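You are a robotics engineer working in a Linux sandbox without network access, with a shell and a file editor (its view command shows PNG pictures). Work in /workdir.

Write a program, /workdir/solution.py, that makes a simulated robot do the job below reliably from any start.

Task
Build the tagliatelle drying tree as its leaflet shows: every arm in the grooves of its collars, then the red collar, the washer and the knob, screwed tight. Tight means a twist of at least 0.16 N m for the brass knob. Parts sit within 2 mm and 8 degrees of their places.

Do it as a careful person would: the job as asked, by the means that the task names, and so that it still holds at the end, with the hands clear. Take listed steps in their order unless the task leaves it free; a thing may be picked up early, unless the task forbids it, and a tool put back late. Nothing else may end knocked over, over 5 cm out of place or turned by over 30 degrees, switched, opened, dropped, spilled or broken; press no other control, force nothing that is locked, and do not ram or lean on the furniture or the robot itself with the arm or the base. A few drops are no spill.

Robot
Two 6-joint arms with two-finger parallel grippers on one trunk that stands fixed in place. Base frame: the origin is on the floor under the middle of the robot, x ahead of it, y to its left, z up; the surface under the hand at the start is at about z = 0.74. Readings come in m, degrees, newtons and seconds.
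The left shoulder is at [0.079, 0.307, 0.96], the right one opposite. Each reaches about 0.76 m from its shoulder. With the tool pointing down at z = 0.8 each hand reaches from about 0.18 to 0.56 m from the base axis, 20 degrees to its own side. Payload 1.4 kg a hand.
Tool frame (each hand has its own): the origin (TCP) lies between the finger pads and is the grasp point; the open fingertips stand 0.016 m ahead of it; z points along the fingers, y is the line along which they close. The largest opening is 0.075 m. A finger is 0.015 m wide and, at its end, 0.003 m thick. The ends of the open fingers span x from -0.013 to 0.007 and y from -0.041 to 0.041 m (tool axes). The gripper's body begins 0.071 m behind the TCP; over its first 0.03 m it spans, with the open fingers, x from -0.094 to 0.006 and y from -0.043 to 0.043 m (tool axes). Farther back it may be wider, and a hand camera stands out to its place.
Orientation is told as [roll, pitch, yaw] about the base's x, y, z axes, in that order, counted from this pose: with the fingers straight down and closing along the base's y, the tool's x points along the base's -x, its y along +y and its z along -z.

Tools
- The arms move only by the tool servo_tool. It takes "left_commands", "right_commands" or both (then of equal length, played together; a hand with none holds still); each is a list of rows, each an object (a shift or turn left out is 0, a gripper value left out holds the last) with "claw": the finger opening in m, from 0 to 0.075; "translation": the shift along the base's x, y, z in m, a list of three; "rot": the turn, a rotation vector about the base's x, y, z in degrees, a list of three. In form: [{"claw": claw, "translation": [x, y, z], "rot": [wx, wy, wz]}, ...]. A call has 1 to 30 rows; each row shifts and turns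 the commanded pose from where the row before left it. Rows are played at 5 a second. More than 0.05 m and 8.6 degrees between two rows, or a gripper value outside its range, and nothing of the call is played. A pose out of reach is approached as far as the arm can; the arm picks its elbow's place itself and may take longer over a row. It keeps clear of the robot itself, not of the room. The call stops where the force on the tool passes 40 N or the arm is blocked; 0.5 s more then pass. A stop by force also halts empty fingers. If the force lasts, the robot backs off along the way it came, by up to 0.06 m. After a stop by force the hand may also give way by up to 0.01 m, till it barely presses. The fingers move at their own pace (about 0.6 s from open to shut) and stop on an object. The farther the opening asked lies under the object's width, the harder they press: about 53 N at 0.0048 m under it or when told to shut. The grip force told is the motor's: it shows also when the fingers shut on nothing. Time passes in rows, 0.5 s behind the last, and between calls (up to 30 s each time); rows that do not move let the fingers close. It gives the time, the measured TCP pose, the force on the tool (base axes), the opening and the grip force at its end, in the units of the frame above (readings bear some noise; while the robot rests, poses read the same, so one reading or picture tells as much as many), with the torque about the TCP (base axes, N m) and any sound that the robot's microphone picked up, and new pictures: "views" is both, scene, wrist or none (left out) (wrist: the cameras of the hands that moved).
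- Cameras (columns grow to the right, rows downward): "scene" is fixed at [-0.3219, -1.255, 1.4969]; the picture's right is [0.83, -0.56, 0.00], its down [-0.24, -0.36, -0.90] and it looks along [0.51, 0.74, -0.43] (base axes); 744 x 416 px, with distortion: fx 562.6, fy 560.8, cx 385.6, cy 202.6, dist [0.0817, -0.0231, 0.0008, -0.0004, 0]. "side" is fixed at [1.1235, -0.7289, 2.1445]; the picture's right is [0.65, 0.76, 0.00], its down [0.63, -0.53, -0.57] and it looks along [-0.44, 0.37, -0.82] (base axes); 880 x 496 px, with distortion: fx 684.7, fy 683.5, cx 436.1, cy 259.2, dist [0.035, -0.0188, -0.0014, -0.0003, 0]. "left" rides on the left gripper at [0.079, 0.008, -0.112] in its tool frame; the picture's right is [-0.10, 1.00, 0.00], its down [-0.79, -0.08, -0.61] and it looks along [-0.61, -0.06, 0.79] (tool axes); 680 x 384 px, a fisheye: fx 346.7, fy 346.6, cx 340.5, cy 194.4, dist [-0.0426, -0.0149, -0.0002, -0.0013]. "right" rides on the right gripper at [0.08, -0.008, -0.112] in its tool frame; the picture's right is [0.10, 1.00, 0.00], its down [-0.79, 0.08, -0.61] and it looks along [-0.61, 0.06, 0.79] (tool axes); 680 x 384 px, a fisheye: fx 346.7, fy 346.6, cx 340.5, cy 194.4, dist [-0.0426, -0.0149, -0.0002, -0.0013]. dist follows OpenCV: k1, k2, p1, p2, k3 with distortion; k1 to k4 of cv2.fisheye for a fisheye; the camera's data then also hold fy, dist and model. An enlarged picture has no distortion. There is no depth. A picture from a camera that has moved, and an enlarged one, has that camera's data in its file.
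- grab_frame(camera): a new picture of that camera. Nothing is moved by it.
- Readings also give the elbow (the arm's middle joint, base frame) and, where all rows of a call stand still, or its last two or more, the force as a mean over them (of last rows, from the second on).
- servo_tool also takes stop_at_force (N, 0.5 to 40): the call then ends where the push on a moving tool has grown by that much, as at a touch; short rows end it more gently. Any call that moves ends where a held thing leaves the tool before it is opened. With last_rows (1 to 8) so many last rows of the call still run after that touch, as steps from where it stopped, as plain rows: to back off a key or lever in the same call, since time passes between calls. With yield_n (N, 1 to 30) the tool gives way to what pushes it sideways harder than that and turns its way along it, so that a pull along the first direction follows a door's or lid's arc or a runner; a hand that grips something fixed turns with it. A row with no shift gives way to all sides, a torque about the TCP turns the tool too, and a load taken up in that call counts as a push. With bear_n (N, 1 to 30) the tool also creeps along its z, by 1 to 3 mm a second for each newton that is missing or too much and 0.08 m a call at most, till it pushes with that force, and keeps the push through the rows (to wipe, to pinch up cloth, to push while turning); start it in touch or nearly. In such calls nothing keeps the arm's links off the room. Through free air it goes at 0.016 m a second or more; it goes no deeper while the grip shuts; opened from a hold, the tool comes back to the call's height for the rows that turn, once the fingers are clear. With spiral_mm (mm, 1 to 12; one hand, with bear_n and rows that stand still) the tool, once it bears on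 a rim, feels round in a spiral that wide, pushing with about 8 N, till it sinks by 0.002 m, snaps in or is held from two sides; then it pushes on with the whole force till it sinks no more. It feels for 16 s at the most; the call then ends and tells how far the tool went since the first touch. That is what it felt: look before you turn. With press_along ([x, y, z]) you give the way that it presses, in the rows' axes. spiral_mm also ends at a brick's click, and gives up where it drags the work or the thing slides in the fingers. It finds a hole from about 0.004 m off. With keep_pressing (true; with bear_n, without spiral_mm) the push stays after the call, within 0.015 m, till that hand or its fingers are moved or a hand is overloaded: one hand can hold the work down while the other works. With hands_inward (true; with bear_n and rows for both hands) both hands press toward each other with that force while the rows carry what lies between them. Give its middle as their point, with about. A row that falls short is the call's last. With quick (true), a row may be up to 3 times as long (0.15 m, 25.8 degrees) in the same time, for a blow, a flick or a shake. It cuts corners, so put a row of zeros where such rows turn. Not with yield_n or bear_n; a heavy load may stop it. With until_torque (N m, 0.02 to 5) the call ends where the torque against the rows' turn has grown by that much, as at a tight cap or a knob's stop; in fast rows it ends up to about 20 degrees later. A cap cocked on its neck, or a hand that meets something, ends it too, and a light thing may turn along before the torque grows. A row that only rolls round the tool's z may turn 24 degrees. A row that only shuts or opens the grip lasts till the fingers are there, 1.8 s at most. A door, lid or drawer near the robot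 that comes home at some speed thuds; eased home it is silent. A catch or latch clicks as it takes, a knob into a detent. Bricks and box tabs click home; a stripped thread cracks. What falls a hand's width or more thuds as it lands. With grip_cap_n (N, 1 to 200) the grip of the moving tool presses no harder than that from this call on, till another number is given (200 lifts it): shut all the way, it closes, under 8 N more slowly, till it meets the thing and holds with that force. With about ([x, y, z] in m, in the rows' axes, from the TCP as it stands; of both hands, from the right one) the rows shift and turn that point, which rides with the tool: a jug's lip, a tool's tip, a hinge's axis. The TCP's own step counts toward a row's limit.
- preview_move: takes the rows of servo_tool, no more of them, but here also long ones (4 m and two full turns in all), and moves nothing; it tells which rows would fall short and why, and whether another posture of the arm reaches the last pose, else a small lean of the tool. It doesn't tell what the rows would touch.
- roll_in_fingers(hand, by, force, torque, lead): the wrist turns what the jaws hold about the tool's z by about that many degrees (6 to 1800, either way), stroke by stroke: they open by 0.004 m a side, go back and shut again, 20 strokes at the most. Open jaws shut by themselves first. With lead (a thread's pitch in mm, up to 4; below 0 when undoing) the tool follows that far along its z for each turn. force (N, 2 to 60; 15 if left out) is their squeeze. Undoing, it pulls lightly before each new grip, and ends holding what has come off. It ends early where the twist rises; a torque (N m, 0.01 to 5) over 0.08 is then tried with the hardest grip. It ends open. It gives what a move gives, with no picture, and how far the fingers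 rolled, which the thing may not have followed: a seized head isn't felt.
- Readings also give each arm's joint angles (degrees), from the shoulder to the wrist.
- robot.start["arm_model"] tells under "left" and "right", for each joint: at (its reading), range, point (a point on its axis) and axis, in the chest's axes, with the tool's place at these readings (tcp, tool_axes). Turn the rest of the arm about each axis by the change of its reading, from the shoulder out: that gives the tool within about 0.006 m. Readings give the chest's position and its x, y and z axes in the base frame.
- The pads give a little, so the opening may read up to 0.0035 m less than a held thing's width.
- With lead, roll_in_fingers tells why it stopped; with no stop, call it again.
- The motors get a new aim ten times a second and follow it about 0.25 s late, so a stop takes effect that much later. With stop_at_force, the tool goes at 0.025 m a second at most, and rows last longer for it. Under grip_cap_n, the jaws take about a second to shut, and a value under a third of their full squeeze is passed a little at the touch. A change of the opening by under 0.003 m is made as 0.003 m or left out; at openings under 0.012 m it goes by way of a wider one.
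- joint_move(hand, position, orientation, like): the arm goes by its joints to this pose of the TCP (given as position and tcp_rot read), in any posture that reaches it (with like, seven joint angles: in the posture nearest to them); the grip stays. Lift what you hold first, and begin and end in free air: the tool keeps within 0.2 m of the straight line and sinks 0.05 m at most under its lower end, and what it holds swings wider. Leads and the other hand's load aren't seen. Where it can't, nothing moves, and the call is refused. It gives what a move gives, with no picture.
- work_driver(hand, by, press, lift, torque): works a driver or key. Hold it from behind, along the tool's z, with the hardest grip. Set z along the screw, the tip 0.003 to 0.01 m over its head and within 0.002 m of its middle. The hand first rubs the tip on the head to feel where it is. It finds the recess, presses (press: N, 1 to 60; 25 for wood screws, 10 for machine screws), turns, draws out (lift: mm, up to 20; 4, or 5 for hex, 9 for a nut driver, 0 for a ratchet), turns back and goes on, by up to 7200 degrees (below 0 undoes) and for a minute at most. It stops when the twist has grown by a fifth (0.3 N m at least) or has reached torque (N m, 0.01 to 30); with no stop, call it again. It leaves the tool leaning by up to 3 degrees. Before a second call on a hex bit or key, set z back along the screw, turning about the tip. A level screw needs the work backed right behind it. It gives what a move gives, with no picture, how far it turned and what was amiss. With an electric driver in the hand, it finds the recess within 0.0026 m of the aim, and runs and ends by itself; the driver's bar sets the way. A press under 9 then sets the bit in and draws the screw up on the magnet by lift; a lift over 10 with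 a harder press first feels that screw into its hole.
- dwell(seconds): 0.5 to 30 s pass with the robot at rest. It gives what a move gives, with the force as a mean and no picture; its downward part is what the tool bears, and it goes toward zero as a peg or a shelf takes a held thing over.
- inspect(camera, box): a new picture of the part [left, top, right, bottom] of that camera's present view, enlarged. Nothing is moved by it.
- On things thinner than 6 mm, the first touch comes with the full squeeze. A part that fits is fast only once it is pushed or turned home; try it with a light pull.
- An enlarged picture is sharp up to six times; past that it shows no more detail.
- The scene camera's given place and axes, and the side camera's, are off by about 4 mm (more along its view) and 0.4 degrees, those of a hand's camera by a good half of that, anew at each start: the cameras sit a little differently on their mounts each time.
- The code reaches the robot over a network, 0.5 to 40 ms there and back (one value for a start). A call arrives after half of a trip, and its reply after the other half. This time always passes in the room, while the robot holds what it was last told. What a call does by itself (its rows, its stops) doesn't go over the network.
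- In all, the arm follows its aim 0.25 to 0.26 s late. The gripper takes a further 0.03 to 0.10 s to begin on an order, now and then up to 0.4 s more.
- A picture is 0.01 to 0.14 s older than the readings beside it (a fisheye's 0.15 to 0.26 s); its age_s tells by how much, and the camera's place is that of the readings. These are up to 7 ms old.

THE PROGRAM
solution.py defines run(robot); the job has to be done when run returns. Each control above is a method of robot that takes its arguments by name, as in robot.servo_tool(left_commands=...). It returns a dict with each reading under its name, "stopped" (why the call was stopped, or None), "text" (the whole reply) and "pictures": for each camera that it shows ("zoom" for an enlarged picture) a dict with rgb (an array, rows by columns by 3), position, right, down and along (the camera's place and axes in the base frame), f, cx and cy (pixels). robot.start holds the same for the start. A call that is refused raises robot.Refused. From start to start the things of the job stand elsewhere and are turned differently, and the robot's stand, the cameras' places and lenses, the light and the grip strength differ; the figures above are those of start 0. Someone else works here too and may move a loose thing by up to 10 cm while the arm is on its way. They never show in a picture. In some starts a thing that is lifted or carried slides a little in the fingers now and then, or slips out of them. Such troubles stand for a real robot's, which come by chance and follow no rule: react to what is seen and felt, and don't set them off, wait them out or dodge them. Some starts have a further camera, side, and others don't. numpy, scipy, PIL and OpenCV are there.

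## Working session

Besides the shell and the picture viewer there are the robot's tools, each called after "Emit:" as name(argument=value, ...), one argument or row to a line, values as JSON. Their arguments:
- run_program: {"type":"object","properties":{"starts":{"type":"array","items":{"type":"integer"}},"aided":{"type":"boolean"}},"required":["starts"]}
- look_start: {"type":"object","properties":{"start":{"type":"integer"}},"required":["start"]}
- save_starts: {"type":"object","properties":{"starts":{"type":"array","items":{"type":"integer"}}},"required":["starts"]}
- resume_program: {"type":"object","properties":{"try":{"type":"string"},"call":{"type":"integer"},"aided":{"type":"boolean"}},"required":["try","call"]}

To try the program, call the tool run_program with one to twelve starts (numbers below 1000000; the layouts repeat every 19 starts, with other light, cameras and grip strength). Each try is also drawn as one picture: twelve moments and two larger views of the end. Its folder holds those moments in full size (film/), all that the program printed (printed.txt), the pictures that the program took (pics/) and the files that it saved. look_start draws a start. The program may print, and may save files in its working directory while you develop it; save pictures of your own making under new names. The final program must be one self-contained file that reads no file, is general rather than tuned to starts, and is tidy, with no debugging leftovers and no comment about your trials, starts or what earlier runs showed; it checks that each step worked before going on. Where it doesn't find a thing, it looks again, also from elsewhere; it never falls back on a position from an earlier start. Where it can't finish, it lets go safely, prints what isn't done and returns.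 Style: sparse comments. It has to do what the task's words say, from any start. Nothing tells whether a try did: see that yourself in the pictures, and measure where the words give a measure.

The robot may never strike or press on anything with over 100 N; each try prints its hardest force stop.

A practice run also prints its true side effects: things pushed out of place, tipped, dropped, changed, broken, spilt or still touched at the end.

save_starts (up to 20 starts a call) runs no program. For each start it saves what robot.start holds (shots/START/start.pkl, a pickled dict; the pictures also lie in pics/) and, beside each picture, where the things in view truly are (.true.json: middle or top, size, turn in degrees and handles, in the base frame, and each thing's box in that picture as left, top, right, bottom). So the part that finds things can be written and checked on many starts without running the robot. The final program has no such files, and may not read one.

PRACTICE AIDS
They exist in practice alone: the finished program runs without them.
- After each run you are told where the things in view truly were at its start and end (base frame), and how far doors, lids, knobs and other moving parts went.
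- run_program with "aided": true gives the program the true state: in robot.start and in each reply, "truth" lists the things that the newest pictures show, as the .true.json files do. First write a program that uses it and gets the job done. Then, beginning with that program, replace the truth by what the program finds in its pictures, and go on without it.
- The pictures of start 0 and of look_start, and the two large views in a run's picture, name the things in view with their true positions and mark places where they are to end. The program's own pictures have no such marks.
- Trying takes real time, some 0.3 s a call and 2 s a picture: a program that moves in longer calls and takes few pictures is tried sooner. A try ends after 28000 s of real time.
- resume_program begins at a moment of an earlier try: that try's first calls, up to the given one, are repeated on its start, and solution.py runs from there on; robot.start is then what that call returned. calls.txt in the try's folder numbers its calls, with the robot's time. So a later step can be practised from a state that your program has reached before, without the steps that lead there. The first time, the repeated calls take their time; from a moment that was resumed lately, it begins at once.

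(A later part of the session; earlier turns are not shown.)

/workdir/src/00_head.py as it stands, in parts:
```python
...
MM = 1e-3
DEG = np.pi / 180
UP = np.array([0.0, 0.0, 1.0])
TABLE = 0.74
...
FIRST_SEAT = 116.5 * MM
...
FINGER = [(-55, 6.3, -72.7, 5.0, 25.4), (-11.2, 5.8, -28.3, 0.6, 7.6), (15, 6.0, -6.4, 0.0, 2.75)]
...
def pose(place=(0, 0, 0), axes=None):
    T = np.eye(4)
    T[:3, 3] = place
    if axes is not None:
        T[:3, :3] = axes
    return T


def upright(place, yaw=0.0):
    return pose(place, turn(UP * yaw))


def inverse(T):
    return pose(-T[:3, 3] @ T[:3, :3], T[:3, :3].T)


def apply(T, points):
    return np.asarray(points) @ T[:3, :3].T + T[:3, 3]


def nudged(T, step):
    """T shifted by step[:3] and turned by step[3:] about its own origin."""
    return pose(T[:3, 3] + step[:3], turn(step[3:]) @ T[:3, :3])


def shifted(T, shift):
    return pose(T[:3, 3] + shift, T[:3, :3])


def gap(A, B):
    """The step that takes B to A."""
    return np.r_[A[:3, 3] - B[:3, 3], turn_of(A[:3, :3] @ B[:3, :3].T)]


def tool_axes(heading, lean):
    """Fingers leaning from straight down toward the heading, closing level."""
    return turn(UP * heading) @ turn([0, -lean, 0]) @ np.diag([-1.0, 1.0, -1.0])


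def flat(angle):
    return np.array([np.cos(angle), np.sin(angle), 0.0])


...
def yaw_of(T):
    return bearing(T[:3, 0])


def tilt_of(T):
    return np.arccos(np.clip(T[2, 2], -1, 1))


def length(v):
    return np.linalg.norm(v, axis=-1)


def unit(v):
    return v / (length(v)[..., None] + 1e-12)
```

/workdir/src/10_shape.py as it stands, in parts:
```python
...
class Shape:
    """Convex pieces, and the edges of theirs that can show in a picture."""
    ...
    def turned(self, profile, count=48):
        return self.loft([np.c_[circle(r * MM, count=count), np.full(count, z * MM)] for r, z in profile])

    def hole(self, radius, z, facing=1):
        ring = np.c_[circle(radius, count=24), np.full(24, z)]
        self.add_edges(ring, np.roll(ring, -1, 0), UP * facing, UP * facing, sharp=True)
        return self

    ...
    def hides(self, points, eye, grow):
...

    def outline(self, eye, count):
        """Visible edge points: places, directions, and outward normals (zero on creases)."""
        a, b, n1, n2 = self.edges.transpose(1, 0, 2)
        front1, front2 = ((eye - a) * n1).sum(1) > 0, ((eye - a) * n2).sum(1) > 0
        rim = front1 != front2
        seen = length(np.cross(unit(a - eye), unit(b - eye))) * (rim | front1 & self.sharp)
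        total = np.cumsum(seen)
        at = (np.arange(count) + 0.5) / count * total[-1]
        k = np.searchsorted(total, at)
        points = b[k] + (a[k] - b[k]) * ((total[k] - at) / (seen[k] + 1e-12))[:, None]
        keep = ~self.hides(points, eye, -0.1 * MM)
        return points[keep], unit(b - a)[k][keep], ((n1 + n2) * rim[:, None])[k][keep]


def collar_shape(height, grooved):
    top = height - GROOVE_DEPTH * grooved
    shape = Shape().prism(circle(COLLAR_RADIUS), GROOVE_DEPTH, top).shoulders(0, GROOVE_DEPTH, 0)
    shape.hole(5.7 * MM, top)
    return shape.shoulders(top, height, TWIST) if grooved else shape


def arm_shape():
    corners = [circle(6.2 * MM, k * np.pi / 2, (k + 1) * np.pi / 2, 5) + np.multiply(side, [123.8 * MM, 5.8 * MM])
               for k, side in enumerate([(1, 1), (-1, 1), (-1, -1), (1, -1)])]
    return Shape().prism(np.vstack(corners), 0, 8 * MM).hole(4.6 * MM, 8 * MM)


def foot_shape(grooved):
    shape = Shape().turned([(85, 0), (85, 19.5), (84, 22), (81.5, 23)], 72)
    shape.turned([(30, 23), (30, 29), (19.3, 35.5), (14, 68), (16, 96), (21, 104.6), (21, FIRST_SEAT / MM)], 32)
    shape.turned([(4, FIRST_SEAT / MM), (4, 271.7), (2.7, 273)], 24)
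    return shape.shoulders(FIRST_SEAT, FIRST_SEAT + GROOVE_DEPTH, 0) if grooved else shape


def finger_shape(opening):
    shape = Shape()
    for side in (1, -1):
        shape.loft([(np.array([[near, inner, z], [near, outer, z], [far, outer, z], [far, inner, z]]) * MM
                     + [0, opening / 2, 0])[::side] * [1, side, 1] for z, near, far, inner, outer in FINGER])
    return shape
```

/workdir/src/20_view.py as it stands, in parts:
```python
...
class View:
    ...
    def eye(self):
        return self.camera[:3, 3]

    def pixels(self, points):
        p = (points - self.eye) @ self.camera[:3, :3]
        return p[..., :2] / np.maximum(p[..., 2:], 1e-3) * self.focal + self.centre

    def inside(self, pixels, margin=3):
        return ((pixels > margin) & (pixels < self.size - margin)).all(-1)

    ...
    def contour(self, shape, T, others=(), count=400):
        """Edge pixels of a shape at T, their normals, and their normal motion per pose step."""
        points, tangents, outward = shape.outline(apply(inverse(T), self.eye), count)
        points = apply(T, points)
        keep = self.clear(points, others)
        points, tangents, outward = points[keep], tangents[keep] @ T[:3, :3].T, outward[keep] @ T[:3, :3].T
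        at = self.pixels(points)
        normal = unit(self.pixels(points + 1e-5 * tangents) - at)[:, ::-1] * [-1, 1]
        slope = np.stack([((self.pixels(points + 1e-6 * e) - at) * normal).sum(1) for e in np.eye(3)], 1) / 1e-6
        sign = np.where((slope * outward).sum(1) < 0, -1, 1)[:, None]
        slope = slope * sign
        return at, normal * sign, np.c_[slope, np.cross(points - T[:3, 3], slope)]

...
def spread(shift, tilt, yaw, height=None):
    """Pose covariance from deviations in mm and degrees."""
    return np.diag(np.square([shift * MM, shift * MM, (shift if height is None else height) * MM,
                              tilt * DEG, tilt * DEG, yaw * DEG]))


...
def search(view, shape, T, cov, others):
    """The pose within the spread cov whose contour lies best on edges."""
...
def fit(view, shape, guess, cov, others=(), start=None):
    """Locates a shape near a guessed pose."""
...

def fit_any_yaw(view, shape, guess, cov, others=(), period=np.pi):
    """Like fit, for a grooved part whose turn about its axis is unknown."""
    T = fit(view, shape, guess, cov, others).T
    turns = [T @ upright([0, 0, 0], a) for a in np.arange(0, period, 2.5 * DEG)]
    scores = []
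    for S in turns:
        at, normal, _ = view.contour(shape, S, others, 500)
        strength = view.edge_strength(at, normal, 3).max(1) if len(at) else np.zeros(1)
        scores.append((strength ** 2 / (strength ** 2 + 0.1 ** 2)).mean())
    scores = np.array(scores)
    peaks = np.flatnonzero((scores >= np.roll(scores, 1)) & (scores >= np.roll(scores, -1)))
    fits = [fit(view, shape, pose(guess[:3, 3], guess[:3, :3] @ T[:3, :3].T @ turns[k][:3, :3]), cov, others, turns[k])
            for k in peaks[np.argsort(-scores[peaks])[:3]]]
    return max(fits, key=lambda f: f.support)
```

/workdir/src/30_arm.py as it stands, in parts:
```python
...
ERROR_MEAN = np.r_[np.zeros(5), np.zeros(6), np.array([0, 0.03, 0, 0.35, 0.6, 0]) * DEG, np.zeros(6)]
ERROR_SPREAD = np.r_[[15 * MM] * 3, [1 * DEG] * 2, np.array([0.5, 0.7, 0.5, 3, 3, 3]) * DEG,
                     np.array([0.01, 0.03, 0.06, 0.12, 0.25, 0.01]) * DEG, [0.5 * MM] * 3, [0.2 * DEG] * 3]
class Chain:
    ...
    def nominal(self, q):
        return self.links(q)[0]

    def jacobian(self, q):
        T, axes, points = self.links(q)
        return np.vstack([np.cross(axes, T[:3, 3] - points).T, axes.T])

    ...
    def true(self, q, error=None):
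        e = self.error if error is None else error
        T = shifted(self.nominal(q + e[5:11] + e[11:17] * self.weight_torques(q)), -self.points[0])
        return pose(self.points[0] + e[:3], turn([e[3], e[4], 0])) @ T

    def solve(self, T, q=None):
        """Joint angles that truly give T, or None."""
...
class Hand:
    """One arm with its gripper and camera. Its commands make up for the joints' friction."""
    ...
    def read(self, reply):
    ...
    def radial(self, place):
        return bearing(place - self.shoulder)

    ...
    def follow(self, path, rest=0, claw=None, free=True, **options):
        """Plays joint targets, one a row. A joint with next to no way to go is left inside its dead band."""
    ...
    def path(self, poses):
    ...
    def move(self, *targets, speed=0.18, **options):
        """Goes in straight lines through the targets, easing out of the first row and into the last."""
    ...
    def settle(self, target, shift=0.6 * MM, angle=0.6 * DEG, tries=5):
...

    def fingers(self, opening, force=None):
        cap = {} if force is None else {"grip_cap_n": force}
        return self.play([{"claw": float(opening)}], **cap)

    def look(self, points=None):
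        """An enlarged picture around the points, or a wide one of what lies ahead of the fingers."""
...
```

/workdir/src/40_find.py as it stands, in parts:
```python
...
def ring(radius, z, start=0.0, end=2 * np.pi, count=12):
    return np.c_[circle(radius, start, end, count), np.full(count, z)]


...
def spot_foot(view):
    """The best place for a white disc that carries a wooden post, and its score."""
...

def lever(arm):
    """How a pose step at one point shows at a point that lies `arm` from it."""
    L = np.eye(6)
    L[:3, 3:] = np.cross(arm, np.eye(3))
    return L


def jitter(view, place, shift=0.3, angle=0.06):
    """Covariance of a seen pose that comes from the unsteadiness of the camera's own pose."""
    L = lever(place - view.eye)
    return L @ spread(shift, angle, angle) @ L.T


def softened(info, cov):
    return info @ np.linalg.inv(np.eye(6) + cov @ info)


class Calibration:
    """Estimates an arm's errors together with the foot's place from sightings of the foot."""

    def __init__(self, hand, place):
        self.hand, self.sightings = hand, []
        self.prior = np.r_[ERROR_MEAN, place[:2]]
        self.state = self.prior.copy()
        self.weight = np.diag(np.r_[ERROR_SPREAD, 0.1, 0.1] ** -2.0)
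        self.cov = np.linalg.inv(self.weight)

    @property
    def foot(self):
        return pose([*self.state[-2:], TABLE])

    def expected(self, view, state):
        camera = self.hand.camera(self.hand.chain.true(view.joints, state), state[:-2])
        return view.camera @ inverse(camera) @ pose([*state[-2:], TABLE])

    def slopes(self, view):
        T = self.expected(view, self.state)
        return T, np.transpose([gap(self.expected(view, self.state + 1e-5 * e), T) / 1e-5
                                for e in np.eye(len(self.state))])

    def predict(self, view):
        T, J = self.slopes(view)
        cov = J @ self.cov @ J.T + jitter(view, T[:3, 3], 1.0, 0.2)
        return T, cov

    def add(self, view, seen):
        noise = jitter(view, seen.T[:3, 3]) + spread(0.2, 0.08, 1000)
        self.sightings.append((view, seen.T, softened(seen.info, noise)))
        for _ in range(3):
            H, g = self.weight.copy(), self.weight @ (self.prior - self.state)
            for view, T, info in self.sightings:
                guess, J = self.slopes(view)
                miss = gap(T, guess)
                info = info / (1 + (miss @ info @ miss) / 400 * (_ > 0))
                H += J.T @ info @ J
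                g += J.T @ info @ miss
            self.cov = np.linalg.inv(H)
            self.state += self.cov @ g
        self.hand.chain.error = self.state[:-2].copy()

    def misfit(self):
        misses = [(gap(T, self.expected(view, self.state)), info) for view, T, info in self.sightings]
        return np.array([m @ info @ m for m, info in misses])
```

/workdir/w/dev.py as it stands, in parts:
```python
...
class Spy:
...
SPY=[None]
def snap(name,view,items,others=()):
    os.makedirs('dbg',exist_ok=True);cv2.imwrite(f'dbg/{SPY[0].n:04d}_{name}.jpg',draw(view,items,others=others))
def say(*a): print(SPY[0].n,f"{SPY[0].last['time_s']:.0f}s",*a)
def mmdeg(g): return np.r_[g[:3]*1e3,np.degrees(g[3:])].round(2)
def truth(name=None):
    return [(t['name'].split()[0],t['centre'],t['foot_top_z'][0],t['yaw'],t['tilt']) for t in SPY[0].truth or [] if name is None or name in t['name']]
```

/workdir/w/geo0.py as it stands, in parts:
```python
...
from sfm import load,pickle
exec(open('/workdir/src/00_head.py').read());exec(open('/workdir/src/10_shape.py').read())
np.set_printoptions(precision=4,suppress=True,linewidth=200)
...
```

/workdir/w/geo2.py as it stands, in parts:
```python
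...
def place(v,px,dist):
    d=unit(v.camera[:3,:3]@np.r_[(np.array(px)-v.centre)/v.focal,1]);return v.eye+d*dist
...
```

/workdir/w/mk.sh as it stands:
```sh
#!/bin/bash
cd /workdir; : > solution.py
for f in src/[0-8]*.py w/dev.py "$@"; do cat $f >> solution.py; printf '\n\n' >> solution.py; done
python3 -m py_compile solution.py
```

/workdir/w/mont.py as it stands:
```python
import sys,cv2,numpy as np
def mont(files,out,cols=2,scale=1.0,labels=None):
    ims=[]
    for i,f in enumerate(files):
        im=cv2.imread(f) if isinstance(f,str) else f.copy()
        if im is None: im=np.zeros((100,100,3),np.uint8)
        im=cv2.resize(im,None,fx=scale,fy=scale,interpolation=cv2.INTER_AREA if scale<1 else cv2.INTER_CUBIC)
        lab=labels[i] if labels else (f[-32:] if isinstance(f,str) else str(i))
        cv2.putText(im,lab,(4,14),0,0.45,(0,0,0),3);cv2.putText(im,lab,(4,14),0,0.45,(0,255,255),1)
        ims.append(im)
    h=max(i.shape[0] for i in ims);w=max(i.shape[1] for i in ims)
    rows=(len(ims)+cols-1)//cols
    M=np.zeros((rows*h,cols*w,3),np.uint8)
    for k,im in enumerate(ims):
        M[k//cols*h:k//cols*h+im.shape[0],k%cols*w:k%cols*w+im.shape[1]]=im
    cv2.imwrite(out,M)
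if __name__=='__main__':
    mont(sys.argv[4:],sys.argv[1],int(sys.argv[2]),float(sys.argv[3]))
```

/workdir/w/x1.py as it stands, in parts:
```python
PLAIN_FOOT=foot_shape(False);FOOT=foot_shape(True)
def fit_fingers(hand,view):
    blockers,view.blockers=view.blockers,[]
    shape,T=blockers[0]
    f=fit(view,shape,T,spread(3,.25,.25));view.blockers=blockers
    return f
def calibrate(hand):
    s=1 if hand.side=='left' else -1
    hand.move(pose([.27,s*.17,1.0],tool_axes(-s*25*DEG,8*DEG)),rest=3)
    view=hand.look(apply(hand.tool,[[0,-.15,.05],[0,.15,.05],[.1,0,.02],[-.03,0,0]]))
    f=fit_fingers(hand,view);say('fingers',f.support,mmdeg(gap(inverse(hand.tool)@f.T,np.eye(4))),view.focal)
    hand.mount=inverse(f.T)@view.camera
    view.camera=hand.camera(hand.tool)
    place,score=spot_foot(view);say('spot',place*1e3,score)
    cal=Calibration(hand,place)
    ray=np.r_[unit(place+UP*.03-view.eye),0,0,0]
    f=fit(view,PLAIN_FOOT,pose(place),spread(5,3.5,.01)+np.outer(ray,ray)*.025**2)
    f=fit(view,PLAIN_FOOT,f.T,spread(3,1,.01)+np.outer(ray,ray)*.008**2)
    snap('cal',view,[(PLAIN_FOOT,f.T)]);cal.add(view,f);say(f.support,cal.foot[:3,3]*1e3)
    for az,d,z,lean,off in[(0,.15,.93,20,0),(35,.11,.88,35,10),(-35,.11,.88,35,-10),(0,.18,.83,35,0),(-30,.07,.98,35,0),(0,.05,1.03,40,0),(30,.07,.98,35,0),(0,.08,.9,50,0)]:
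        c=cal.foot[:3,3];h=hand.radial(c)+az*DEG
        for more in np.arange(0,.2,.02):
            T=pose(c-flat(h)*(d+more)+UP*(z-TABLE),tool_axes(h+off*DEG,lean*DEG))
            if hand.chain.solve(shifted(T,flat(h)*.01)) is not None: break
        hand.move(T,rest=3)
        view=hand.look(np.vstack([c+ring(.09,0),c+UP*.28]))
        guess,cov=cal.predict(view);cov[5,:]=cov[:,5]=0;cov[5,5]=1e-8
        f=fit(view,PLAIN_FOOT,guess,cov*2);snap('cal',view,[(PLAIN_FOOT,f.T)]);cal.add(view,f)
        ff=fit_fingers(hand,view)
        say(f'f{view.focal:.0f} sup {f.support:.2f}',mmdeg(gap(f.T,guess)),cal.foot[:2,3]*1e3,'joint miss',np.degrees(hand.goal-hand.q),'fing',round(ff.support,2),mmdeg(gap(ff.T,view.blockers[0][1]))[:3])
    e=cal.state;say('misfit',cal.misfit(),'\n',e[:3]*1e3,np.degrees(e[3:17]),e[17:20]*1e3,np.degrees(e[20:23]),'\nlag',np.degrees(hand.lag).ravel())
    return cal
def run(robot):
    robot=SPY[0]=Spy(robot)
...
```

Emit:
run_program(
  starts=[5],
)

```text
start 5: the program ran to its end; ended at 57 s after 38 calls; force stops 0; side effects: none; picture: runs/009_start5/film.png
truly, at the start (base frame, m): marble tree foot middle [0.586, 0.01, 0.876], turned -64.0 degrees; drying arm middle [0.533, 0.423, 0.761], turned 1.0 degrees; drying arm middle [0.534, 0.375, 0.761], turned 1.0 degrees; drying arm middle [0.535, 0.327, 0.761], turned 1.0 degrees; drying arm middle [0.535, 0.279, 0.761], turned 1.0 degrees; drying arm middle [0.536, 0.231, 0.761], turned 1.0 degrees; drying arm middle [0.537, 0.183, 0.761], turned 1.0 degrees; grooved collar middle [0.687, -0.223, 0.751], turned -176.0 degrees; grooved collar middle [0.682, -0.315, 0.751], turned -136.0 degrees; grooved collar middle [0.515, -0.167, 0.756], turned -110.0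 degrees; grooved collar middle [0.515, -0.235, 0.756], turned -15.0 degrees; grooved collar middle [0.432, -0.185, 0.756], turned -176.0 degrees; red top collar middle [0.587, -0.167, 0.752], turned -70.0 degrees; wide washer middle [0.443, -0.235, 0.755], turned -90.0 degrees; brass knob middle [0.423, -0.279, 0.756], turned 170.0 degrees; collar tray middle [0.515, -0.235, 0.748], turned -90.0 degrees
truly, at the end (base frame, m): marble tree foot middle [0.586, 0.01, 0.876], turned -64.0 degrees; drying arm middle [0.533, 0.423, 0.761], turned 1.0 degrees; drying arm middle [0.534, 0.375, 0.761], turned 1.0 degrees; drying arm middle [0.535, 0.327, 0.761], turned 1.0 degrees; drying arm middle [0.535, 0.279, 0.761], turned 1.0 degrees; drying arm middle [0.536, 0.231, 0.761], turned 1.0 degrees; drying arm middle [0.537, 0.183, 0.761], turned 1.0 degrees; grooved collar middle [0.687, -0.223, 0.751], turned -176.0 degrees; grooved collar middle [0.682, -0.315, 0.751], turned -136.0 degrees; grooved collar middle [0.515, -0.167, 0.756], turned -110.0 degrees; grooved collar middle [0.515, -0.235, 0.756], turned -15.0 degrees; grooved collar middle [0.432, -0.185, 0.756], turned -176.0 degrees; red top collar middle [0.587, -0.167, 0.752], turned -70.0 degrees; wide washer middle [0.443, -0.235, 0.755], turned -90.0 degrees; brass knob middle [0.423, -0.279, 0.756], turned 170.0 degrees; drying arm tray middle [0.535, 0.303, 0.748], turned -89.0 degrees
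6 -0.93  1.12 -0.37 -0.13 -0.15] fing 0.81 [0.47 0.16 0.64]
15 22s f1061 sup 0.82 [ 1.46 -0.35  1.75  0.1  -0.1   0.  ] [564.22   6.37] joint miss [ 0.05  0.36 -1.06  1.03  0.03 -0.04] fing 0.87 [0.24 0.17 0.5 ]
17 25s f742 sup 0.83 [ 0.78  0.99  1.23  0.42 -0.16  0.  ] [564.38   6.12] joint miss [-0.02  0.47  0.35  0.02 -0.13 -0.03] fing 0.81 [-0.    0.43  0.67]
19 28s f517 sup 0.78 [ 0.15  1.06  0.02  0.12 -0.34 -0.  ] [564.31   6.38] joint miss [ 0.14 -0.48 -0.09 -0.12  0.13  0.1 ] fing 0.58 [0.99 0.86 0.14]
19 28s misfit [ 2.06 11.74  5.21  4.15  3.94  4.04  6.7   6.31  5.89] 
 [  1.93   1.66 -13.12] [-0.31 -0.83 -0.01 -0.64 -0.13  6.09  1.3   0.02  0.    0.06  0.03  0.63  0.28  0.  ] [-0.87  0.15  0.36] [ 0.05 -0.03 -0.03] 
lag [-0.3  -1.34 -0.73 -0.77 -0.73 -0.51  0.38  1.    0.7   0.71  0.69  0.53]
22 34s fingers 0.4799785169960181 [ 0.8  -3.09  3.01  0.04  0.08  0.18] 333.8
22 34s spot [540.  30. 740.] 0.7417741
22 34s 0.6821593385322444 [594.12  19.71 740.  ]
24 36s f600 sup 0.72 [ 0.48  0.38  4.35 -0.13  0.06 -0.  ] [598.5   20.07] joint miss [-0.13 -0.22  0.81 -0.49 -0.21 -0.11] fing 0.47 [ 0.22  0.12 -0.24]
26 39s f504 sup 0.77 [-1.49 -2.08  0.78  0.1   0.2  -0.  ] [597.17  17.02] joint miss [ 0.05  0.84 -0.97  0.26  0.15  0.25] fing 0.49 [ 0.16  0.15 -0.23]
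28 44s f508 sup 0.72 [ 0.45  0.48  1.66 -0.36  0.25 -0.  ] [598.48  17.95] joint miss [ 0.2  -0.44  0.66 -0.5  -0.02  0.24] fing 0.47 [-0.05 -0.71 -0.16]
30 46s f750 sup 0.70 [-0.99 -0.29  1.31 -0.04 -0.05 -0.  ] [598.55  17.8 ] joint miss [ 0.16 -0.17 -0.39  0.26  0.12  0.39] fing 0.5 [ 0.54 -0.58 -0.23]
32 49s f778 sup 0.73 [-1.98  1.62 -0.85  0.04  0.16 -0.  ] [598.52  17.82] joint miss [ 0.05  1.09 -0.21  0.89  0.09 -0.12] fing 0.72 [-0.12 -0.29  0.52]
34 52s f1040 sup 0.76 [ 1.75 -1.9  -0.26 -0.01 -0.15  0.  ] [598.16  18.17] joint miss [ 0.08 -0.16 -0.72  0.46  0.07  0.17] fing 0.75 [ 0.18 -0.22  0.51]
36 54s f721 sup 0.80 [-1.65  0.09  0.37  0.12 -0.04  0.  ] [597.99  18.03] joint miss [-0.04 -0.08  0.11 -0.54  0.01 -0.04] fing 0.75 [ 0.13 -0.09  0.6 ]
38 57s f533 sup 0.70 [ 1.39  0.08 -0.33 -0.15 -0.25 -0.  ] [598.24  18.03] joint miss [-0.05 -0.71  0.81 -0.75  0.09  0.05] fing 0.49 [ 1.07 -0.69  0.11]
38 57s misfit [2.87 2.43 1.99 4.67 4.77 7.43 5.02 5.59 4.78] 
 [-1.31  0.27  2.22] [ 0.56  0.01  0.01 -0.49  0.08 -3.4   2.34 -0.15  0.    0.04  0.02  0.48  0.36  0.  ] [-1.04 -0.17  0.61] [0.05 0.06 0.03] 
lag [-0.31 -1.53 -1.08 -1.1  -0.58 -0.56  0.29  1.5   0.96  0.73  0.6   0.71]
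```

```bash
cd /workdir; python3 - <<'EOF'
s=open('src/10_shape.py').read()
s=s.replace('''    def outline(self, eye, count):
        """Visible edge points: places, directions, and outward normals (zero on creases)."""''','''    def join(self, other, T):
        for normals, offsets in other.pieces:
            normals = normals @ T[:3, :3].T
            self.pieces.append((normals, offsets + normals @ T[:3, 3]))
        edges = other.edges @ T[:3, :3].T
        edges[:, :2] += T[:3, 3]
        self.edges, self.sharp = np.vstack([self.edges, edges]), np.r_[self.sharp, other.sharp]
        return self

    def outline(self, eye, count, in_view):
        """Visible edge points: places, directions, and outward normals (zero on creases)."""''')
s=s.replace('''        at = (np.arange(count) + 0.5) / count * total[-1]
''','''        at = (np.arange(8 * count) + 0.5) / (8 * count) * total[-1]
''')
s=s.replace('''        keep = ~self.hides(points, eye, -0.1 * MM)
''','''        keep = np.flatnonzero(in_view(points))
        keep = keep[::len(keep) // count + 1]
        keep = keep[~self.hides(points[keep], eye, -0.1 * MM)]
''')
s+='''

class Kind:
    """A kind of part. Its origin is the middle of its underside; grip is where the TCP holds it."""

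    def __init__(self, name, shape, width, height, rise, grip, squeeze, colour):
        self.name, self.shape, self.squeeze, self.colour = name, shape, squeeze, colour
        self.width, self.height, self.rise = width * MM, height * MM, rise * MM
        self.grip = np.array([-grip[0], 0, grip[1]]) * MM


ARM = Kind("arm", arm_shape(), 24, 8, 5, (60, 11.5), 40, (0.2, 0.36))
COLLAR = Kind("collar", collar_shape(22 * MM, True), 42, 22, 19, (3, 21), 25, (0.4, 0.28))
RED = Kind("red collar", collar_shape(15 * MM, False), 42, 15, 15, (3, 20), 25, (0.8, 0.03))
WASHER = Kind("washer", Shape().turned([(12, 0), (12, 2)]).hole(4.3 * MM, 2 * MM), 24, 2, 2, (6, 9.8), 12, (0, 0))
KNOB = Kind("knob", Shape().turned([(10, 0), (10, 7)]).turned(
    [(14.3, 7), (16.2, 7.8), (17, 9.7), (17, 20.5), (16.5, 21.8), (15.2, 22.3)]), 34, 22.3, 22.3, (3, 23), 25, (0.19, 0.8))
STEPS = [ARM, COLLAR] * 5 + [ARM, RED, WASHER, KNOB]
FOOT, PLAIN_FOOT = foot_shape(True), foot_shape(False)
'''
open('src/10_shape.py','w').write(s)
s=open('src/20_view.py').read()
s=s.replace('''        points, tangents, outward = shape.outline(apply(inverse(T), self.eye), count)
''','''        in_view = lambda points: self.inside(self.pixels(apply(T, points)))
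        points, tangents, outward = shape.outline(apply(inverse(T), self.eye), count, in_view)
''')
open('src/20_view.py','w').write(s)
s=open('src/30_arm.py').read()
s=s.replace('''    def fingers(self''','''    def offset(self, point, place):
        """The joint steps of shoulder and wrist that would bring a point of the tool to a place."""
        now, T = apply(self.tool, point), self.tool
        J = (lever(now - T[:3, 3]) @ self.chain.jacobian(self.joints))[:3]
        step = np.zeros(6)
        step[[1, 3, 4]] = np.linalg.solve(J[:, [1, 3, 4]], place - now)
        return step

    def line_up(self, point, place, within=0.13 * DEG, tries=10):
        """Sets the wrist so that lowering the shoulder alone takes a point of the tool to a place."""
        for _ in range(tries):
            step = self.offset(point, place) * [0, 0, 0, 1, 1, 0]
            if np.abs(step).max() < within:
                return True
            self.follow([self.joints + step * (np.abs(step) >= within)], rest=2)
        return False

    def fingers(self''')
open('src/30_arm.py','w').write(s)
s=open('src/40_find.py').read()
a=s.index('def lever');b=s.index('def jitter')
lev=s[a:b];s=s[:a]+s[b:]
open('src/40_find.py','w').write(s)
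s=open('src/00_head.py').read()
s=s.replace('def tool_axes',lev+'def tool_axes')
open('src/00_head.py','w').write(s)
EOF
python3 - <<'EOF'
s=open('/workdir/w/x1.py').read()
s=s[s.index('def fit_fingers'):s.index('def run')].replace("say(f'f{view.focal","0 and say(f'f{view.focal").replace("        ff=fit_fingers(hand,view)\n","")
open('/workdir/w/xc.py','w').write(s)
EOF
cat > w/x2.py <<'EOF'
def box(T,r,z0,z1): return np.vstack([T[:3,3]+ring(r,z0),T[:3,3]+ring(r,z1)])
def grip_pose(kind,place,heading,lean):
    return pose(apply(upright(place,heading),kind.grip),tool_axes(heading,lean))
def run(robot):
    robot=SPY[0]=Spy(robot)
    try:
        R,L=Hand(robot,'right'),Hand(robot,'left')
        L.move(pose([.3,.4,.98],tool_axes(0,20*DEG)))
        cal=calibrate(R);c=cal.foot[:3,3];h=R.radial(c)
        T=grip_pose(COLLAR,c+UP*(FIRST_SEAT-.02),h,58*DEG)
        R.move(shifted(T,-flat(h)*.05+UP*.02),claw=.06,rest=3)
        v=R.look(box(pose(c),.03,.09,.14));f=fit_any_yaw(v,FOOT,pose(c),spread(1.5,.1,3,1));snap('head',v,[(FOOT,f.T)]);say(f.support,f.T[:3,3]*1e3,yaw_of(f.T)/DEG,truth('foot'))
        R.move(T,speed=.05,rest=2);R.settle(T,1.5*MM,1*DEG);say(mmdeg(gap(R.tool,T)),R.force)
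        R.fingers(0,40);say('grip',R.opening,robot.last['right_grasp_force'],mmdeg(gap(R.tool,T)),R.force)
        R.move(shifted(T,UP*.014),speed=.02,rest=3,free=False);say('lift',mmdeg(gap(R.tool,T)),R.force)
        v=R.look();f=fit(v,FOOT,f.T,spread(3,1,1));snap('lift',v,[(FOOT,f.T)]);say(f.support,f.T[:3,3]*1e3,tilt_of(f.T)/DEG,truth('foot'))
        q=R.chain.solve(shifted(T,UP*.014));T0=shifted(T,UP*.014);d=np.array([-.105,0,0]);h2=R.radial(c+d)
        T1=pose(T0[:3,3]+d,tool_axes(h2+30*DEG,58*DEG));g=gap(T1,T0)
        for k in range(2):
            R.follow(R.path([nudged(T0,g*(k+j/12)/2) for j in range(1,13)]),rest=2,free=False);say('drag',mmdeg(gap(R.tool,nudged(T0,g*(k+1)/2))),R.force)
            v=R.look();snap('drag',v,[]);say(truth('foot'))
        R.move(shifted(T1,-UP*.014),speed=.02,rest=2,free=False);say(mmdeg(gap(R.tool,T1)),R.force)
        R.fingers(.06);R.move(shifted(R.tool,-flat(h2+30*DEG)*.06),rest=2);v=R.look();snap('after',v,[]);say(truth('foot'))
    finally: pickle.dump(robot.log,open('log.pkl','wb'))
EOF
w/mk.sh w/xc.py w/x2.py
```

```text
(no output)
```

Emit:
run_program(
  starts=[5],
  aided=true,
)

```text
start 5: the program ran to its end; ended at 54 s after 38 calls; force stops 0; side effects: tree base is still touched; picture: runs/010_start5/film.png
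truly, at the start (base frame, m): marble tree foot middle [0.586, 0.01, 0.876], turned -64.0 degrees; drying arm middle [0.533, 0.423, 0.761], turned 1.0 degrees; drying arm middle [0.534, 0.375, 0.761], turned 1.0 degrees; drying arm middle [0.535, 0.327, 0.761], turned 1.0 degrees; drying arm middle [0.535, 0.279, 0.761], turned 1.0 degrees; drying arm middle [0.536, 0.231, 0.761], turned 1.0 degrees; drying arm middle [0.537, 0.183, 0.761], turned 1.0 degrees; grooved collar middle [0.687, -0.223, 0.751], turned -176.0 degrees; grooved collar middle [0.682, -0.315, 0.751], turned -136.0 degrees; grooved collar middle [0.515, -0.167, 0.756], turned -110.0 degrees; grooved collar middle [0.515, -0.235, 0.756], turned -15.0 degrees; grooved collar middle [0.432, -0.185, 0.756], turned -176.0 degrees; red top collar middle [0.587, -0.167, 0.752], turned -70.0 degrees; wide washer middle [0.443, -0.235, 0.755], turned -90.0 degrees; brass knob middle [0.423, -0.279, 0.756], turned 170.0 degrees; collar tray middle [0.515, -0.235, 0.748], turned -90.0 degrees
truly, at the end (base frame, m): marble tree foot middle [0.494, -0.034, 0.878], turned -42.0 degrees; drying arm middle [0.533, 0.423, 0.761], turned 1.0 degrees; drying arm middle [0.534, 0.375, 0.761], turned 1.0 degrees; drying arm middle [0.535, 0.327, 0.761], turned 1.0 degrees; drying arm middle [0.535, 0.279, 0.761], turned 1.0 degrees; drying arm middle [0.536, 0.231, 0.761], turned 1.0 degrees; drying arm middle [0.537, 0.183, 0.761], turned 1.0 degrees; grooved collar middle [0.687, -0.223, 0.751], turned -176.0 degrees; grooved collar middle [0.682, -0.315, 0.751], turned -136.0 degrees; grooved collar middle [0.515, -0.167, 0.756], turned -110.0 degrees; grooved collar middle [0.515, -0.235, 0.756], turned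 -15.0 degrees; grooved collar middle [0.432, -0.185, 0.756], turned -176.0 degrees; red top collar middle [0.587, -0.167, 0.752], turned -70.0 degrees; wide washer middle [0.443, -0.235, 0.755], turned -90.0 degrees; brass knob middle [0.423, -0.279, 0.756], turned 170.0 degrees; collar tray middle [0.515, -0.235, 0.748], turned -90.0 degrees
3 4s fingers 0.5806582929070896 [ 4.34 -2.25 -3.45  0.23 -0.15  0.01] 335.2
3 4s spot [650.  80. 740.] 0.7778979
3 4s 0.6301585864162433 [620.89  38.23 740.  ]
19 27s misfit [12.79 15.48  7.68 11.87 24.78 41.47 29.33  6.89 93.3 ] 
 [  0.67   1.16 -17.66] [ 1.59  1.68 -0.   -1.93 -0.89  5.17  4.59 -0.88  0.   -0.08  0.03  0.68  0.58 -0.  ] [ 0.27 -0.12 -0.58] [-0.02 -0.49  0.03] 
lag [-0.22 -1.41 -0.77 -0.78 -0.83 -0.5   0.25  1.24  0.74  0.84  0.76  0.47]
21 29s 0.11666246293323658 [619.9   25.56 740.45] 37.66248918967018 [('marble', [0.586, 0.01, 0.877], 0.74, -64.0, 0)]
27 37s [ 4.38  2.89  7.75  0.83 -1.5  -0.05] [-7.1 -3.8  7.5]
28 39s grip 0.0398 33.3 [ 2.55  4.98  4.16 -1.63 -2.54  0.58] [-6.5 -1.1  8.2]
29 42s lift [ 2.62 -0.4   9.88 -2.02 -1.5   0.66] [ 1.3  3.3 -7.2]
30 42s 0.1744511193352912 [620.79  24.73 740.94] 0.8464636324249037 [('marble', [0.619, 0.023, 0.891], 0.732, -81.0, 13)]
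31 45s drag [ 25.01 -11.25  -9.41  -2.82  -6.53  -2.16] [ 13.2   6.3 -10.1]
32 45s [('marble', [0.591, 0.005, 0.887], 0.735, -64.0, 9)]
33 48s drag [ 32.58 -23.2  -12.73  -4.87  -7.35  -4.47] [11.3  4.4 -9. ]
34 48s [('marble', [0.55, -0.008, 0.888], 0.737, -51.0, 10)]
35 52s [ 32.8  -24.33 -14.52  -4.69  -7.79  -4.53] [11.4  1.6 -4.7]
38 54s [('marble', [0.494, -0.034, 0.878], 0.739, -42.0, 1)]
```

```bash
cd /workdir; python3 w/mont.py w/m1.png 4 0.55 $(ls runs/010_start5/dbg/*.jpg | head -12)
```

```text
(no output)
```

View /workdir/w/m1.png

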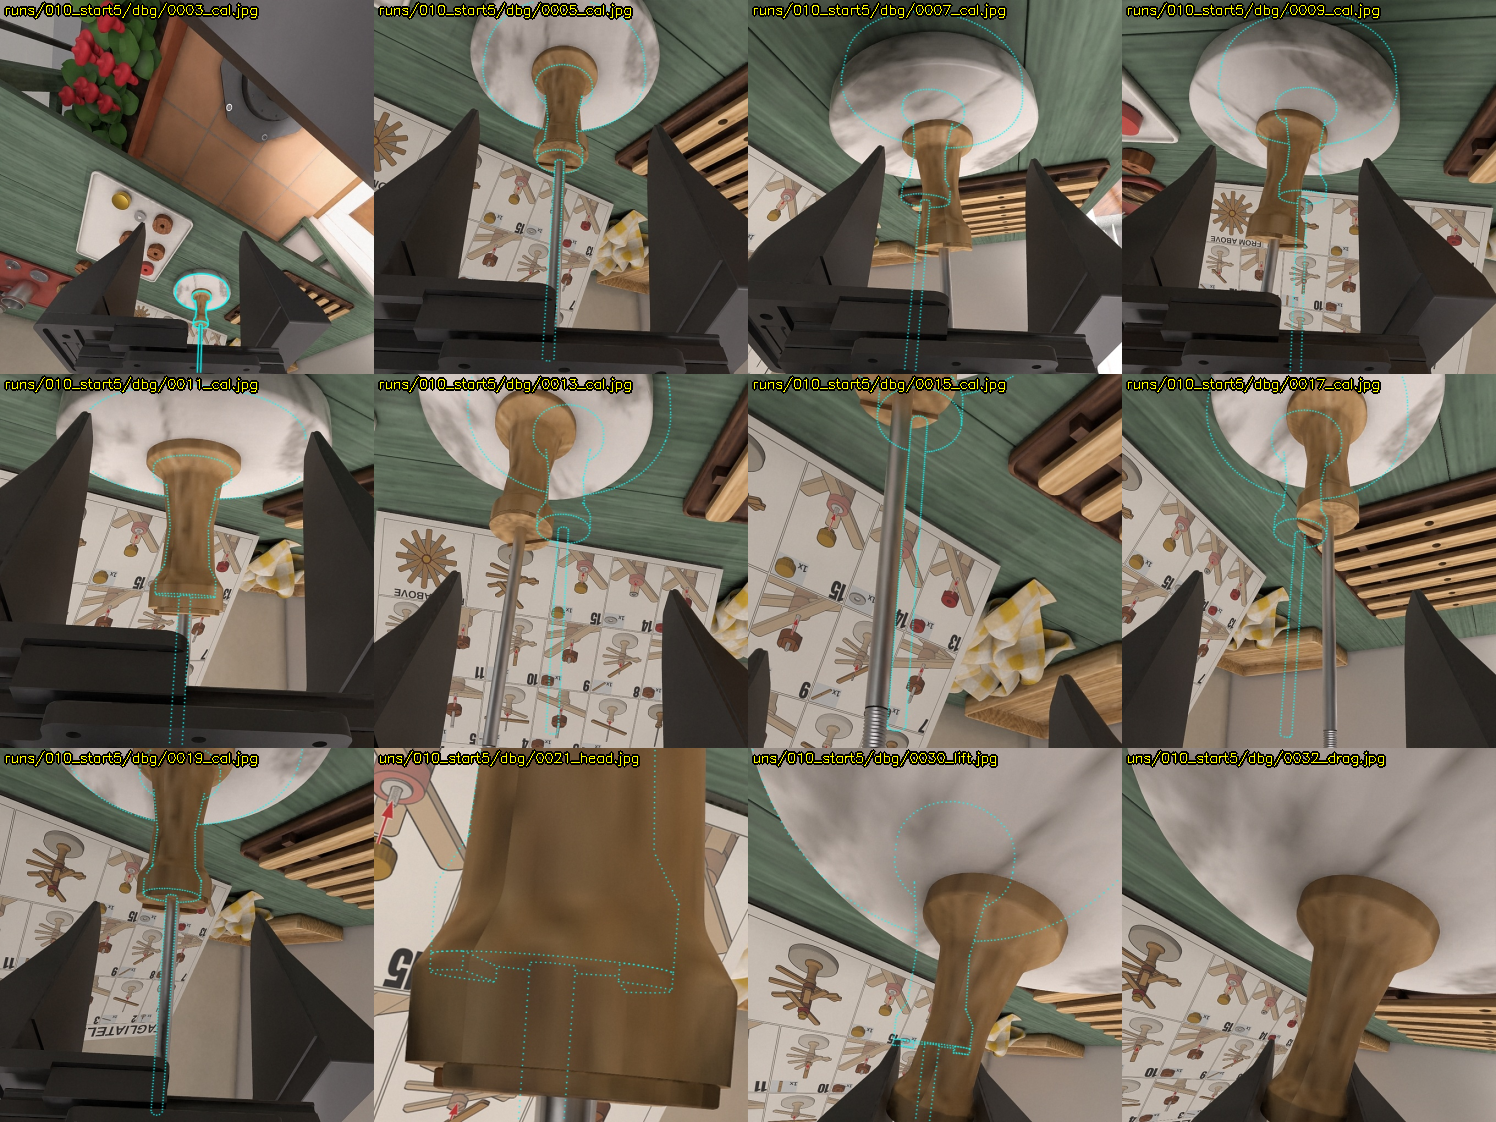

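```bash
cd /workdir; python3 - <<'EOF'
s=open('src/10_shape.py').read()
s=s.replace('''for z, near, far, inner, outer in FINGER])
    return shape''','''for z, near, far, inner, outer in FINGER])
    shape.pieces.append((np.vstack([np.eye(3), -np.eye(3)]), np.array([9, 66, -54, 94, 66, 200]) * MM))
    return shape''')
open('src/10_shape.py','w').write(s)
s=open('src/20_view.py').read()
s=s.replace('''def fit_any_yaw''','''def fit_widely(view, shape, guess, cov, others=(), good=0.7, tries=10):
    """Like fit, from several beginnings until one is good."""
    best = fit(view, shape, guess, cov, others)
    draws = np.random.default_rng(1).multivariate_normal(np.zeros(6), cov, tries)
    for step in draws:
        if best.support > good:
            break
        T = fit(view, shape, nudged(guess, step), cov / 2, others).T
        other = fit(view, shape, guess, cov, others, search(view, shape, T, cov / 9, others))
        best = max(best, other, key=lambda f: f.support)
    return best


def fit_any_yaw''')
open('src/20_view.py','w').write(s)
s=open('src/40_find.py').read()
s=s[:s.index('class Calibration')]+'''class Calibration:
    """Estimates an arm's errors together with the foot's place from sightings of the foot."""

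    def __init__(self, hand, place):
        self.hand, self.sightings = hand, []
        self.middle = hand.chain.solve(pose(hand.shoulder * [0, 0.5, 0] + [0.42, 0, 0.88], tool_axes(0, 25 * DEG)))
        self.prior = np.r_[ERROR_MEAN, place[:2]]
        self.state = self.prior.copy()
        self.weight = np.diag(np.r_[ERROR_SPREAD, 0.1, 0.1] ** -2.0)
        self.cov = np.linalg.inv(self.weight)

    @property
    def foot(self):
        return pose([*self.state[-2:], TABLE])

    def expected(self, view, state):
        camera = self.hand.camera(self.hand.chain.true(view.joints, state), state[:-2])
        return view.camera @ inverse(camera) @ pose([*state[-2:], TABLE])

    def slopes(self, function):
        T = function(self.state)
        return T, np.transpose([gap(function(self.state + 1e-5 * e), T) / 1e-5 for e in np.eye(len(self.state))])

    def predict(self, view):
        T, J = self.slopes(lambda state: self.expected(view, state))
        cov = 2 * J @ self.cov @ J.T + jitter(view, T[:3, 3], 1.5, 0.25)
        cov[5], cov[:, 5], cov[5, 5] = 0, 0, 1e-8
        return T, cov

    def add(self, view, seen):
        far = length(seen.T[:3, 3] - view.eye) * 400 / view.focal
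        ray = np.r_[unit(seen.T[:3, 3] - view.eye), 0, 0, 0]
        noise = jitter(view, seen.T[:3, 3]) + spread(0.2, 0.08, 1000) + np.outer(ray, ray) * (0.015 * far ** 2) ** 2
        self.sightings.append((view, seen.T, softened(seen.info, noise)))
        self.solve()
        while self.misfit().max() > 40 and len(self.sightings) > 2:
            del self.sightings[self.misfit().argmax()]
            self.solve()

    def solve(self):
        chain = self.hand.chain
        terms = [(lambda state, view=view: self.expected(view, state), T, info) for view, T, info in self.sightings]
        terms.append((lambda state: chain.true(self.middle, state), chain.nominal(self.middle),
                      np.diag([(5 * MM) ** -2] * 3 + [0] * 3)))
        for _ in range(3):
            H, g = self.weight.copy(), self.weight @ (self.prior - self.state)
            for function, T, info in terms:
                guess, J = self.slopes(function)
                H += J.T @ info @ J
                g += J.T @ info @ gap(T, guess)
            self.cov = np.linalg.inv(H)
            self.state += self.cov @ g
        chain.error = self.state[:-2].copy()

    def misfit(self):
        misses = [(gap(T, self.expected(view, self.state)), info) for view, T, info in self.sightings]
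        return np.array([miss @ info @ miss for miss, info in misses])


def find_foot(view):
    """The foot in a picture whose camera may be some degrees off, or None."""
    place, score = spot_foot(view)
    if score < 0.3:
        return None
    ray = np.r_[place + UP * 0.03 - view.eye, 0, 0, 0]
    seen = fit_widely(view, PLAIN_FOOT, pose(place), spread(5, 3.5, 0.01) + np.outer(ray, ray) * 0.07 ** 2)
    return seen if seen.support > 0.5 else None
'''
open('src/40_find.py','w').write(s)
s=open('w/xc.py').read()
s=s[:s.index('def calibrate')]+'''def calibrate(hand):
    s=1 if hand.side=='left' else -1
    hand.move(pose([.3,s*.17,1.0],tool_axes(-s*25*DEG,15*DEG)),rest=3)
    view=hand.look()
    f=fit_fingers(hand,view);say('fingers',f.support,mmdeg(gap(inverse(hand.tool)@f.T,np.eye(4))),view.focal)
    hand.mount=inverse(f.T)@view.camera
    view.camera=hand.camera(hand.tool)
    f=find_foot(view);cal=Calibration(hand,f.T[:3,3])
    snap('cal',view,[(PLAIN_FOOT,f.T)]);cal.add(view,f);say(f.support,cal.foot[:3,3]*1e3)
    for az,d,z,lean,off in[(0,.15,.93,20,0),(35,.11,.9,35,10),(-35,.11,.9,35,-10),(0,.18,.85,25,0),(-30,.07,.98,35,0),(0,.05,1.03,40,0),(30,.07,.98,35,0),(0,.08,.9,50,0)]:
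        c=cal.foot[:3,3];h=hand.radial(c)+az*DEG
        for more in np.arange(0,.2,.02):
            T=pose(c-flat(h)*(d+more)+UP*(z-TABLE),tool_axes(h+off*DEG,lean*DEG))
            if hand.chain.solve(shifted(T,flat(h)*.01)) is not None: break
        hand.move(T,rest=3)
        view=hand.look()
        guess,cov=cal.predict(view)
        f=fit_widely(view,PLAIN_FOOT,guess,cov)
        if f.support<.55: say('weak',f.support);f=find_foot(view)
        if f is None: continue
        snap('cal',view,[(PLAIN_FOOT,f.T)]);cal.add(view,f)
        say(f'sup {f.support:.2f}',mmdeg(gap(f.T,guess)),cal.foot[:2,3]*1e3)
    e=cal.state;say('misfit',cal.misfit(),'\\n',e[:3]*1e3,np.degrees(e[3:17]),e[17:20]*1e3,np.degrees(e[20:23]),'\\nlag',np.degrees(hand.lag).ravel())
    return cal
'''
open('w/xc.py','w').write(s)
EOF
cat > w/x2.py <<'EOF'
def box(T,r,z0,z1): return np.vstack([T[:3,3]+ring(r,z0),T[:3,3]+ring(r,z1)])
def grip_pose(kind,place,heading,lean):
    return pose(apply(upright(place,heading),kind.grip),tool_axes(heading,lean))
def run(robot):
    robot=SPY[0]=Spy(robot)
    try:
        R,L=Hand(robot,'right'),Hand(robot,'left')
        L.move(pose([.3,.4,.98],tool_axes(0,20*DEG)))
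        cal=calibrate(R);c=cal.foot[:3,3];h=R.radial(c)
        T=pose(c+UP*.038-flat(h)*.009,tool_axes(h,56*DEG))
        R.move(shifted(T,-flat(h)*.03+UP*.03),claw=.075,rest=3)
        v=R.look();f=fit(v,PLAIN_FOOT,pose(c),spread(1.5,.1,.01,1));snap('head',v,[(PLAIN_FOOT,f.T)]);say(f.support,f.T[:3,3]*1e3,truth('foot'))
        T=shifted(T,f.T[:3,3]-c)
        R.move(shifted(T,UP*.01),T,speed=.04,rest=2);say(mmdeg(gap(R.tool,T)),R.force);R.settle(T,1*MM,1*DEG);say(mmdeg(gap(R.tool,T)),R.force)
        R.fingers(0,40);say('grip',R.opening,robot.last['right_grasp_force'],mmdeg(gap(R.tool,T)),R.force)
        T0=T;d=np.array([-.105,0,0]);h2=h+5*DEG
        T1=pose(T0[:3,3]+d,tool_axes(h2,56*DEG));g=gap(T1,T0)
        for k in range(2):
            R.follow(R.path([nudged(T0,g*(k+j/10)/2) for j in range(1,11)]),rest=2,free=False);say('drag',mmdeg(gap(R.tool,nudged(T0,g*(k+1)/2))),R.force,R.opening)
            v=R.look();snap('drag',v,[]);say(truth('foot'))
        R.way*=0;R.follow([R.joints],rest=1,free=False);say(mmdeg(gap(R.tool,T1)),R.force)
        R.fingers(.075);say(mmdeg(gap(R.tool,T1)),R.force);R.move(shifted(R.tool,UP*.02),shifted(R.tool,-flat(h2)*.08+UP*.08),speed=.08,rest=2);v=R.look();snap('after',v,[]);say(truth('foot'))
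    finally: pickle.dump(robot.log,open('log.pkl','wb'))
EOF
w/mk.sh w/xc.py w/x2.py
```

```text
(no output)
```

Emit:
run_program(
  starts=[5],
  aided=true,
)

```text
start 5: the program crashed; ended at 4 s after 3 calls; force stops 0; side effects: none; picture: runs/011_start5/film.png
truly, at the start (base frame, m): marble tree foot middle [0.586, 0.01, 0.876], turned -64.0 degrees; drying arm middle [0.533, 0.423, 0.761], turned 1.0 degrees; drying arm middle [0.534, 0.375, 0.761], turned 1.0 degrees; drying arm middle [0.535, 0.327, 0.761], turned 1.0 degrees; drying arm middle [0.535, 0.279, 0.761], turned 1.0 degrees; drying arm middle [0.536, 0.231, 0.761], turned 1.0 degrees; drying arm middle [0.537, 0.183, 0.761], turned 1.0 degrees; grooved collar middle [0.687, -0.223, 0.751], turned -176.0 degrees; grooved collar middle [0.682, -0.315, 0.751], turned -136.0 degrees; grooved collar middle [0.515, -0.167, 0.756], turned -110.0 degrees; grooved collar middle [0.515, -0.235, 0.756], turned -15.0 degrees; grooved collar middle [0.432, -0.185, 0.756], turned -176.0 degrees; red top collar middle [0.587, -0.167, 0.752], turned -70.0 degrees; wide washer middle [0.443, -0.235, 0.755], turned -90.0 degrees; brass knob middle [0.423, -0.279, 0.756], turned 170.0 degrees; collar tray middle [0.515, -0.235, 0.748], turned -90.0 degrees
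truly, at the end (base frame, m): marble tree foot middle [0.586, 0.01, 0.876], turned -64.0 degrees; drying arm middle [0.533, 0.423, 0.761], turned 1.0 degrees; drying arm middle [0.534, 0.375, 0.761], turned 1.0 degrees; drying arm middle [0.535, 0.327, 0.761], turned 1.0 degrees; drying arm middle [0.535, 0.279, 0.761], turned 1.0 degrees; drying arm middle [0.536, 0.231, 0.761], turned 1.0 degrees; drying arm middle [0.537, 0.183, 0.761], turned 1.0 degrees; grooved collar middle [0.687, -0.223, 0.751], turned -176.0 degrees; grooved collar middle [0.682, -0.315, 0.751], turned -136.0 degrees; grooved collar middle [0.515, -0.167, 0.756], turned -110.0 degrees; grooved collar middle [0.515, -0.235, 0.756], turned -15.0 degrees; grooved collar middle [0.432, -0.185, 0.756], turned -176.0 degrees; red top collar middle [0.587, -0.167, 0.752], turned -70.0 degrees; wide washer middle [0.443, -0.235, 0.755], turned -90.0 degrees; brass knob middle [0.423, -0.279, 0.756], turned 170.0 degrees; collar tray middle [0.515, -0.235, 0.748], turned -90.0 degrees
3 4s fingers 0.8564022892210236 [ 4.63 -2.15 -4.1   0.23  0.01  0.08] 428.6
Traceback (most recent call last):
  File "solution.py", line 808, in run
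    cal=calibrate(R);c=cal.foot[:3,3];h=R.radial(c)
  File "solution.py", line 781, in calibrate
    f=find_foot(view);cal=Calibration(hand,f.T[:3,3])
                                           ^^^
AttributeError: 'NoneType' object has no attribute 'T'
```

```bash
cd /workdir; ls runs/011_start5/pics; python3 w/mont.py w/m1.png 2 0.7 runs/011_start5/pics/003_zoom.png runs/010_start5/film.png
```

```text
000_left.json
000_left.png
000_right.json
000_right.png
000_scene.json
000_scene.png
000_side.json
000_side.png
003_zoom.json
003_zoom.png
```

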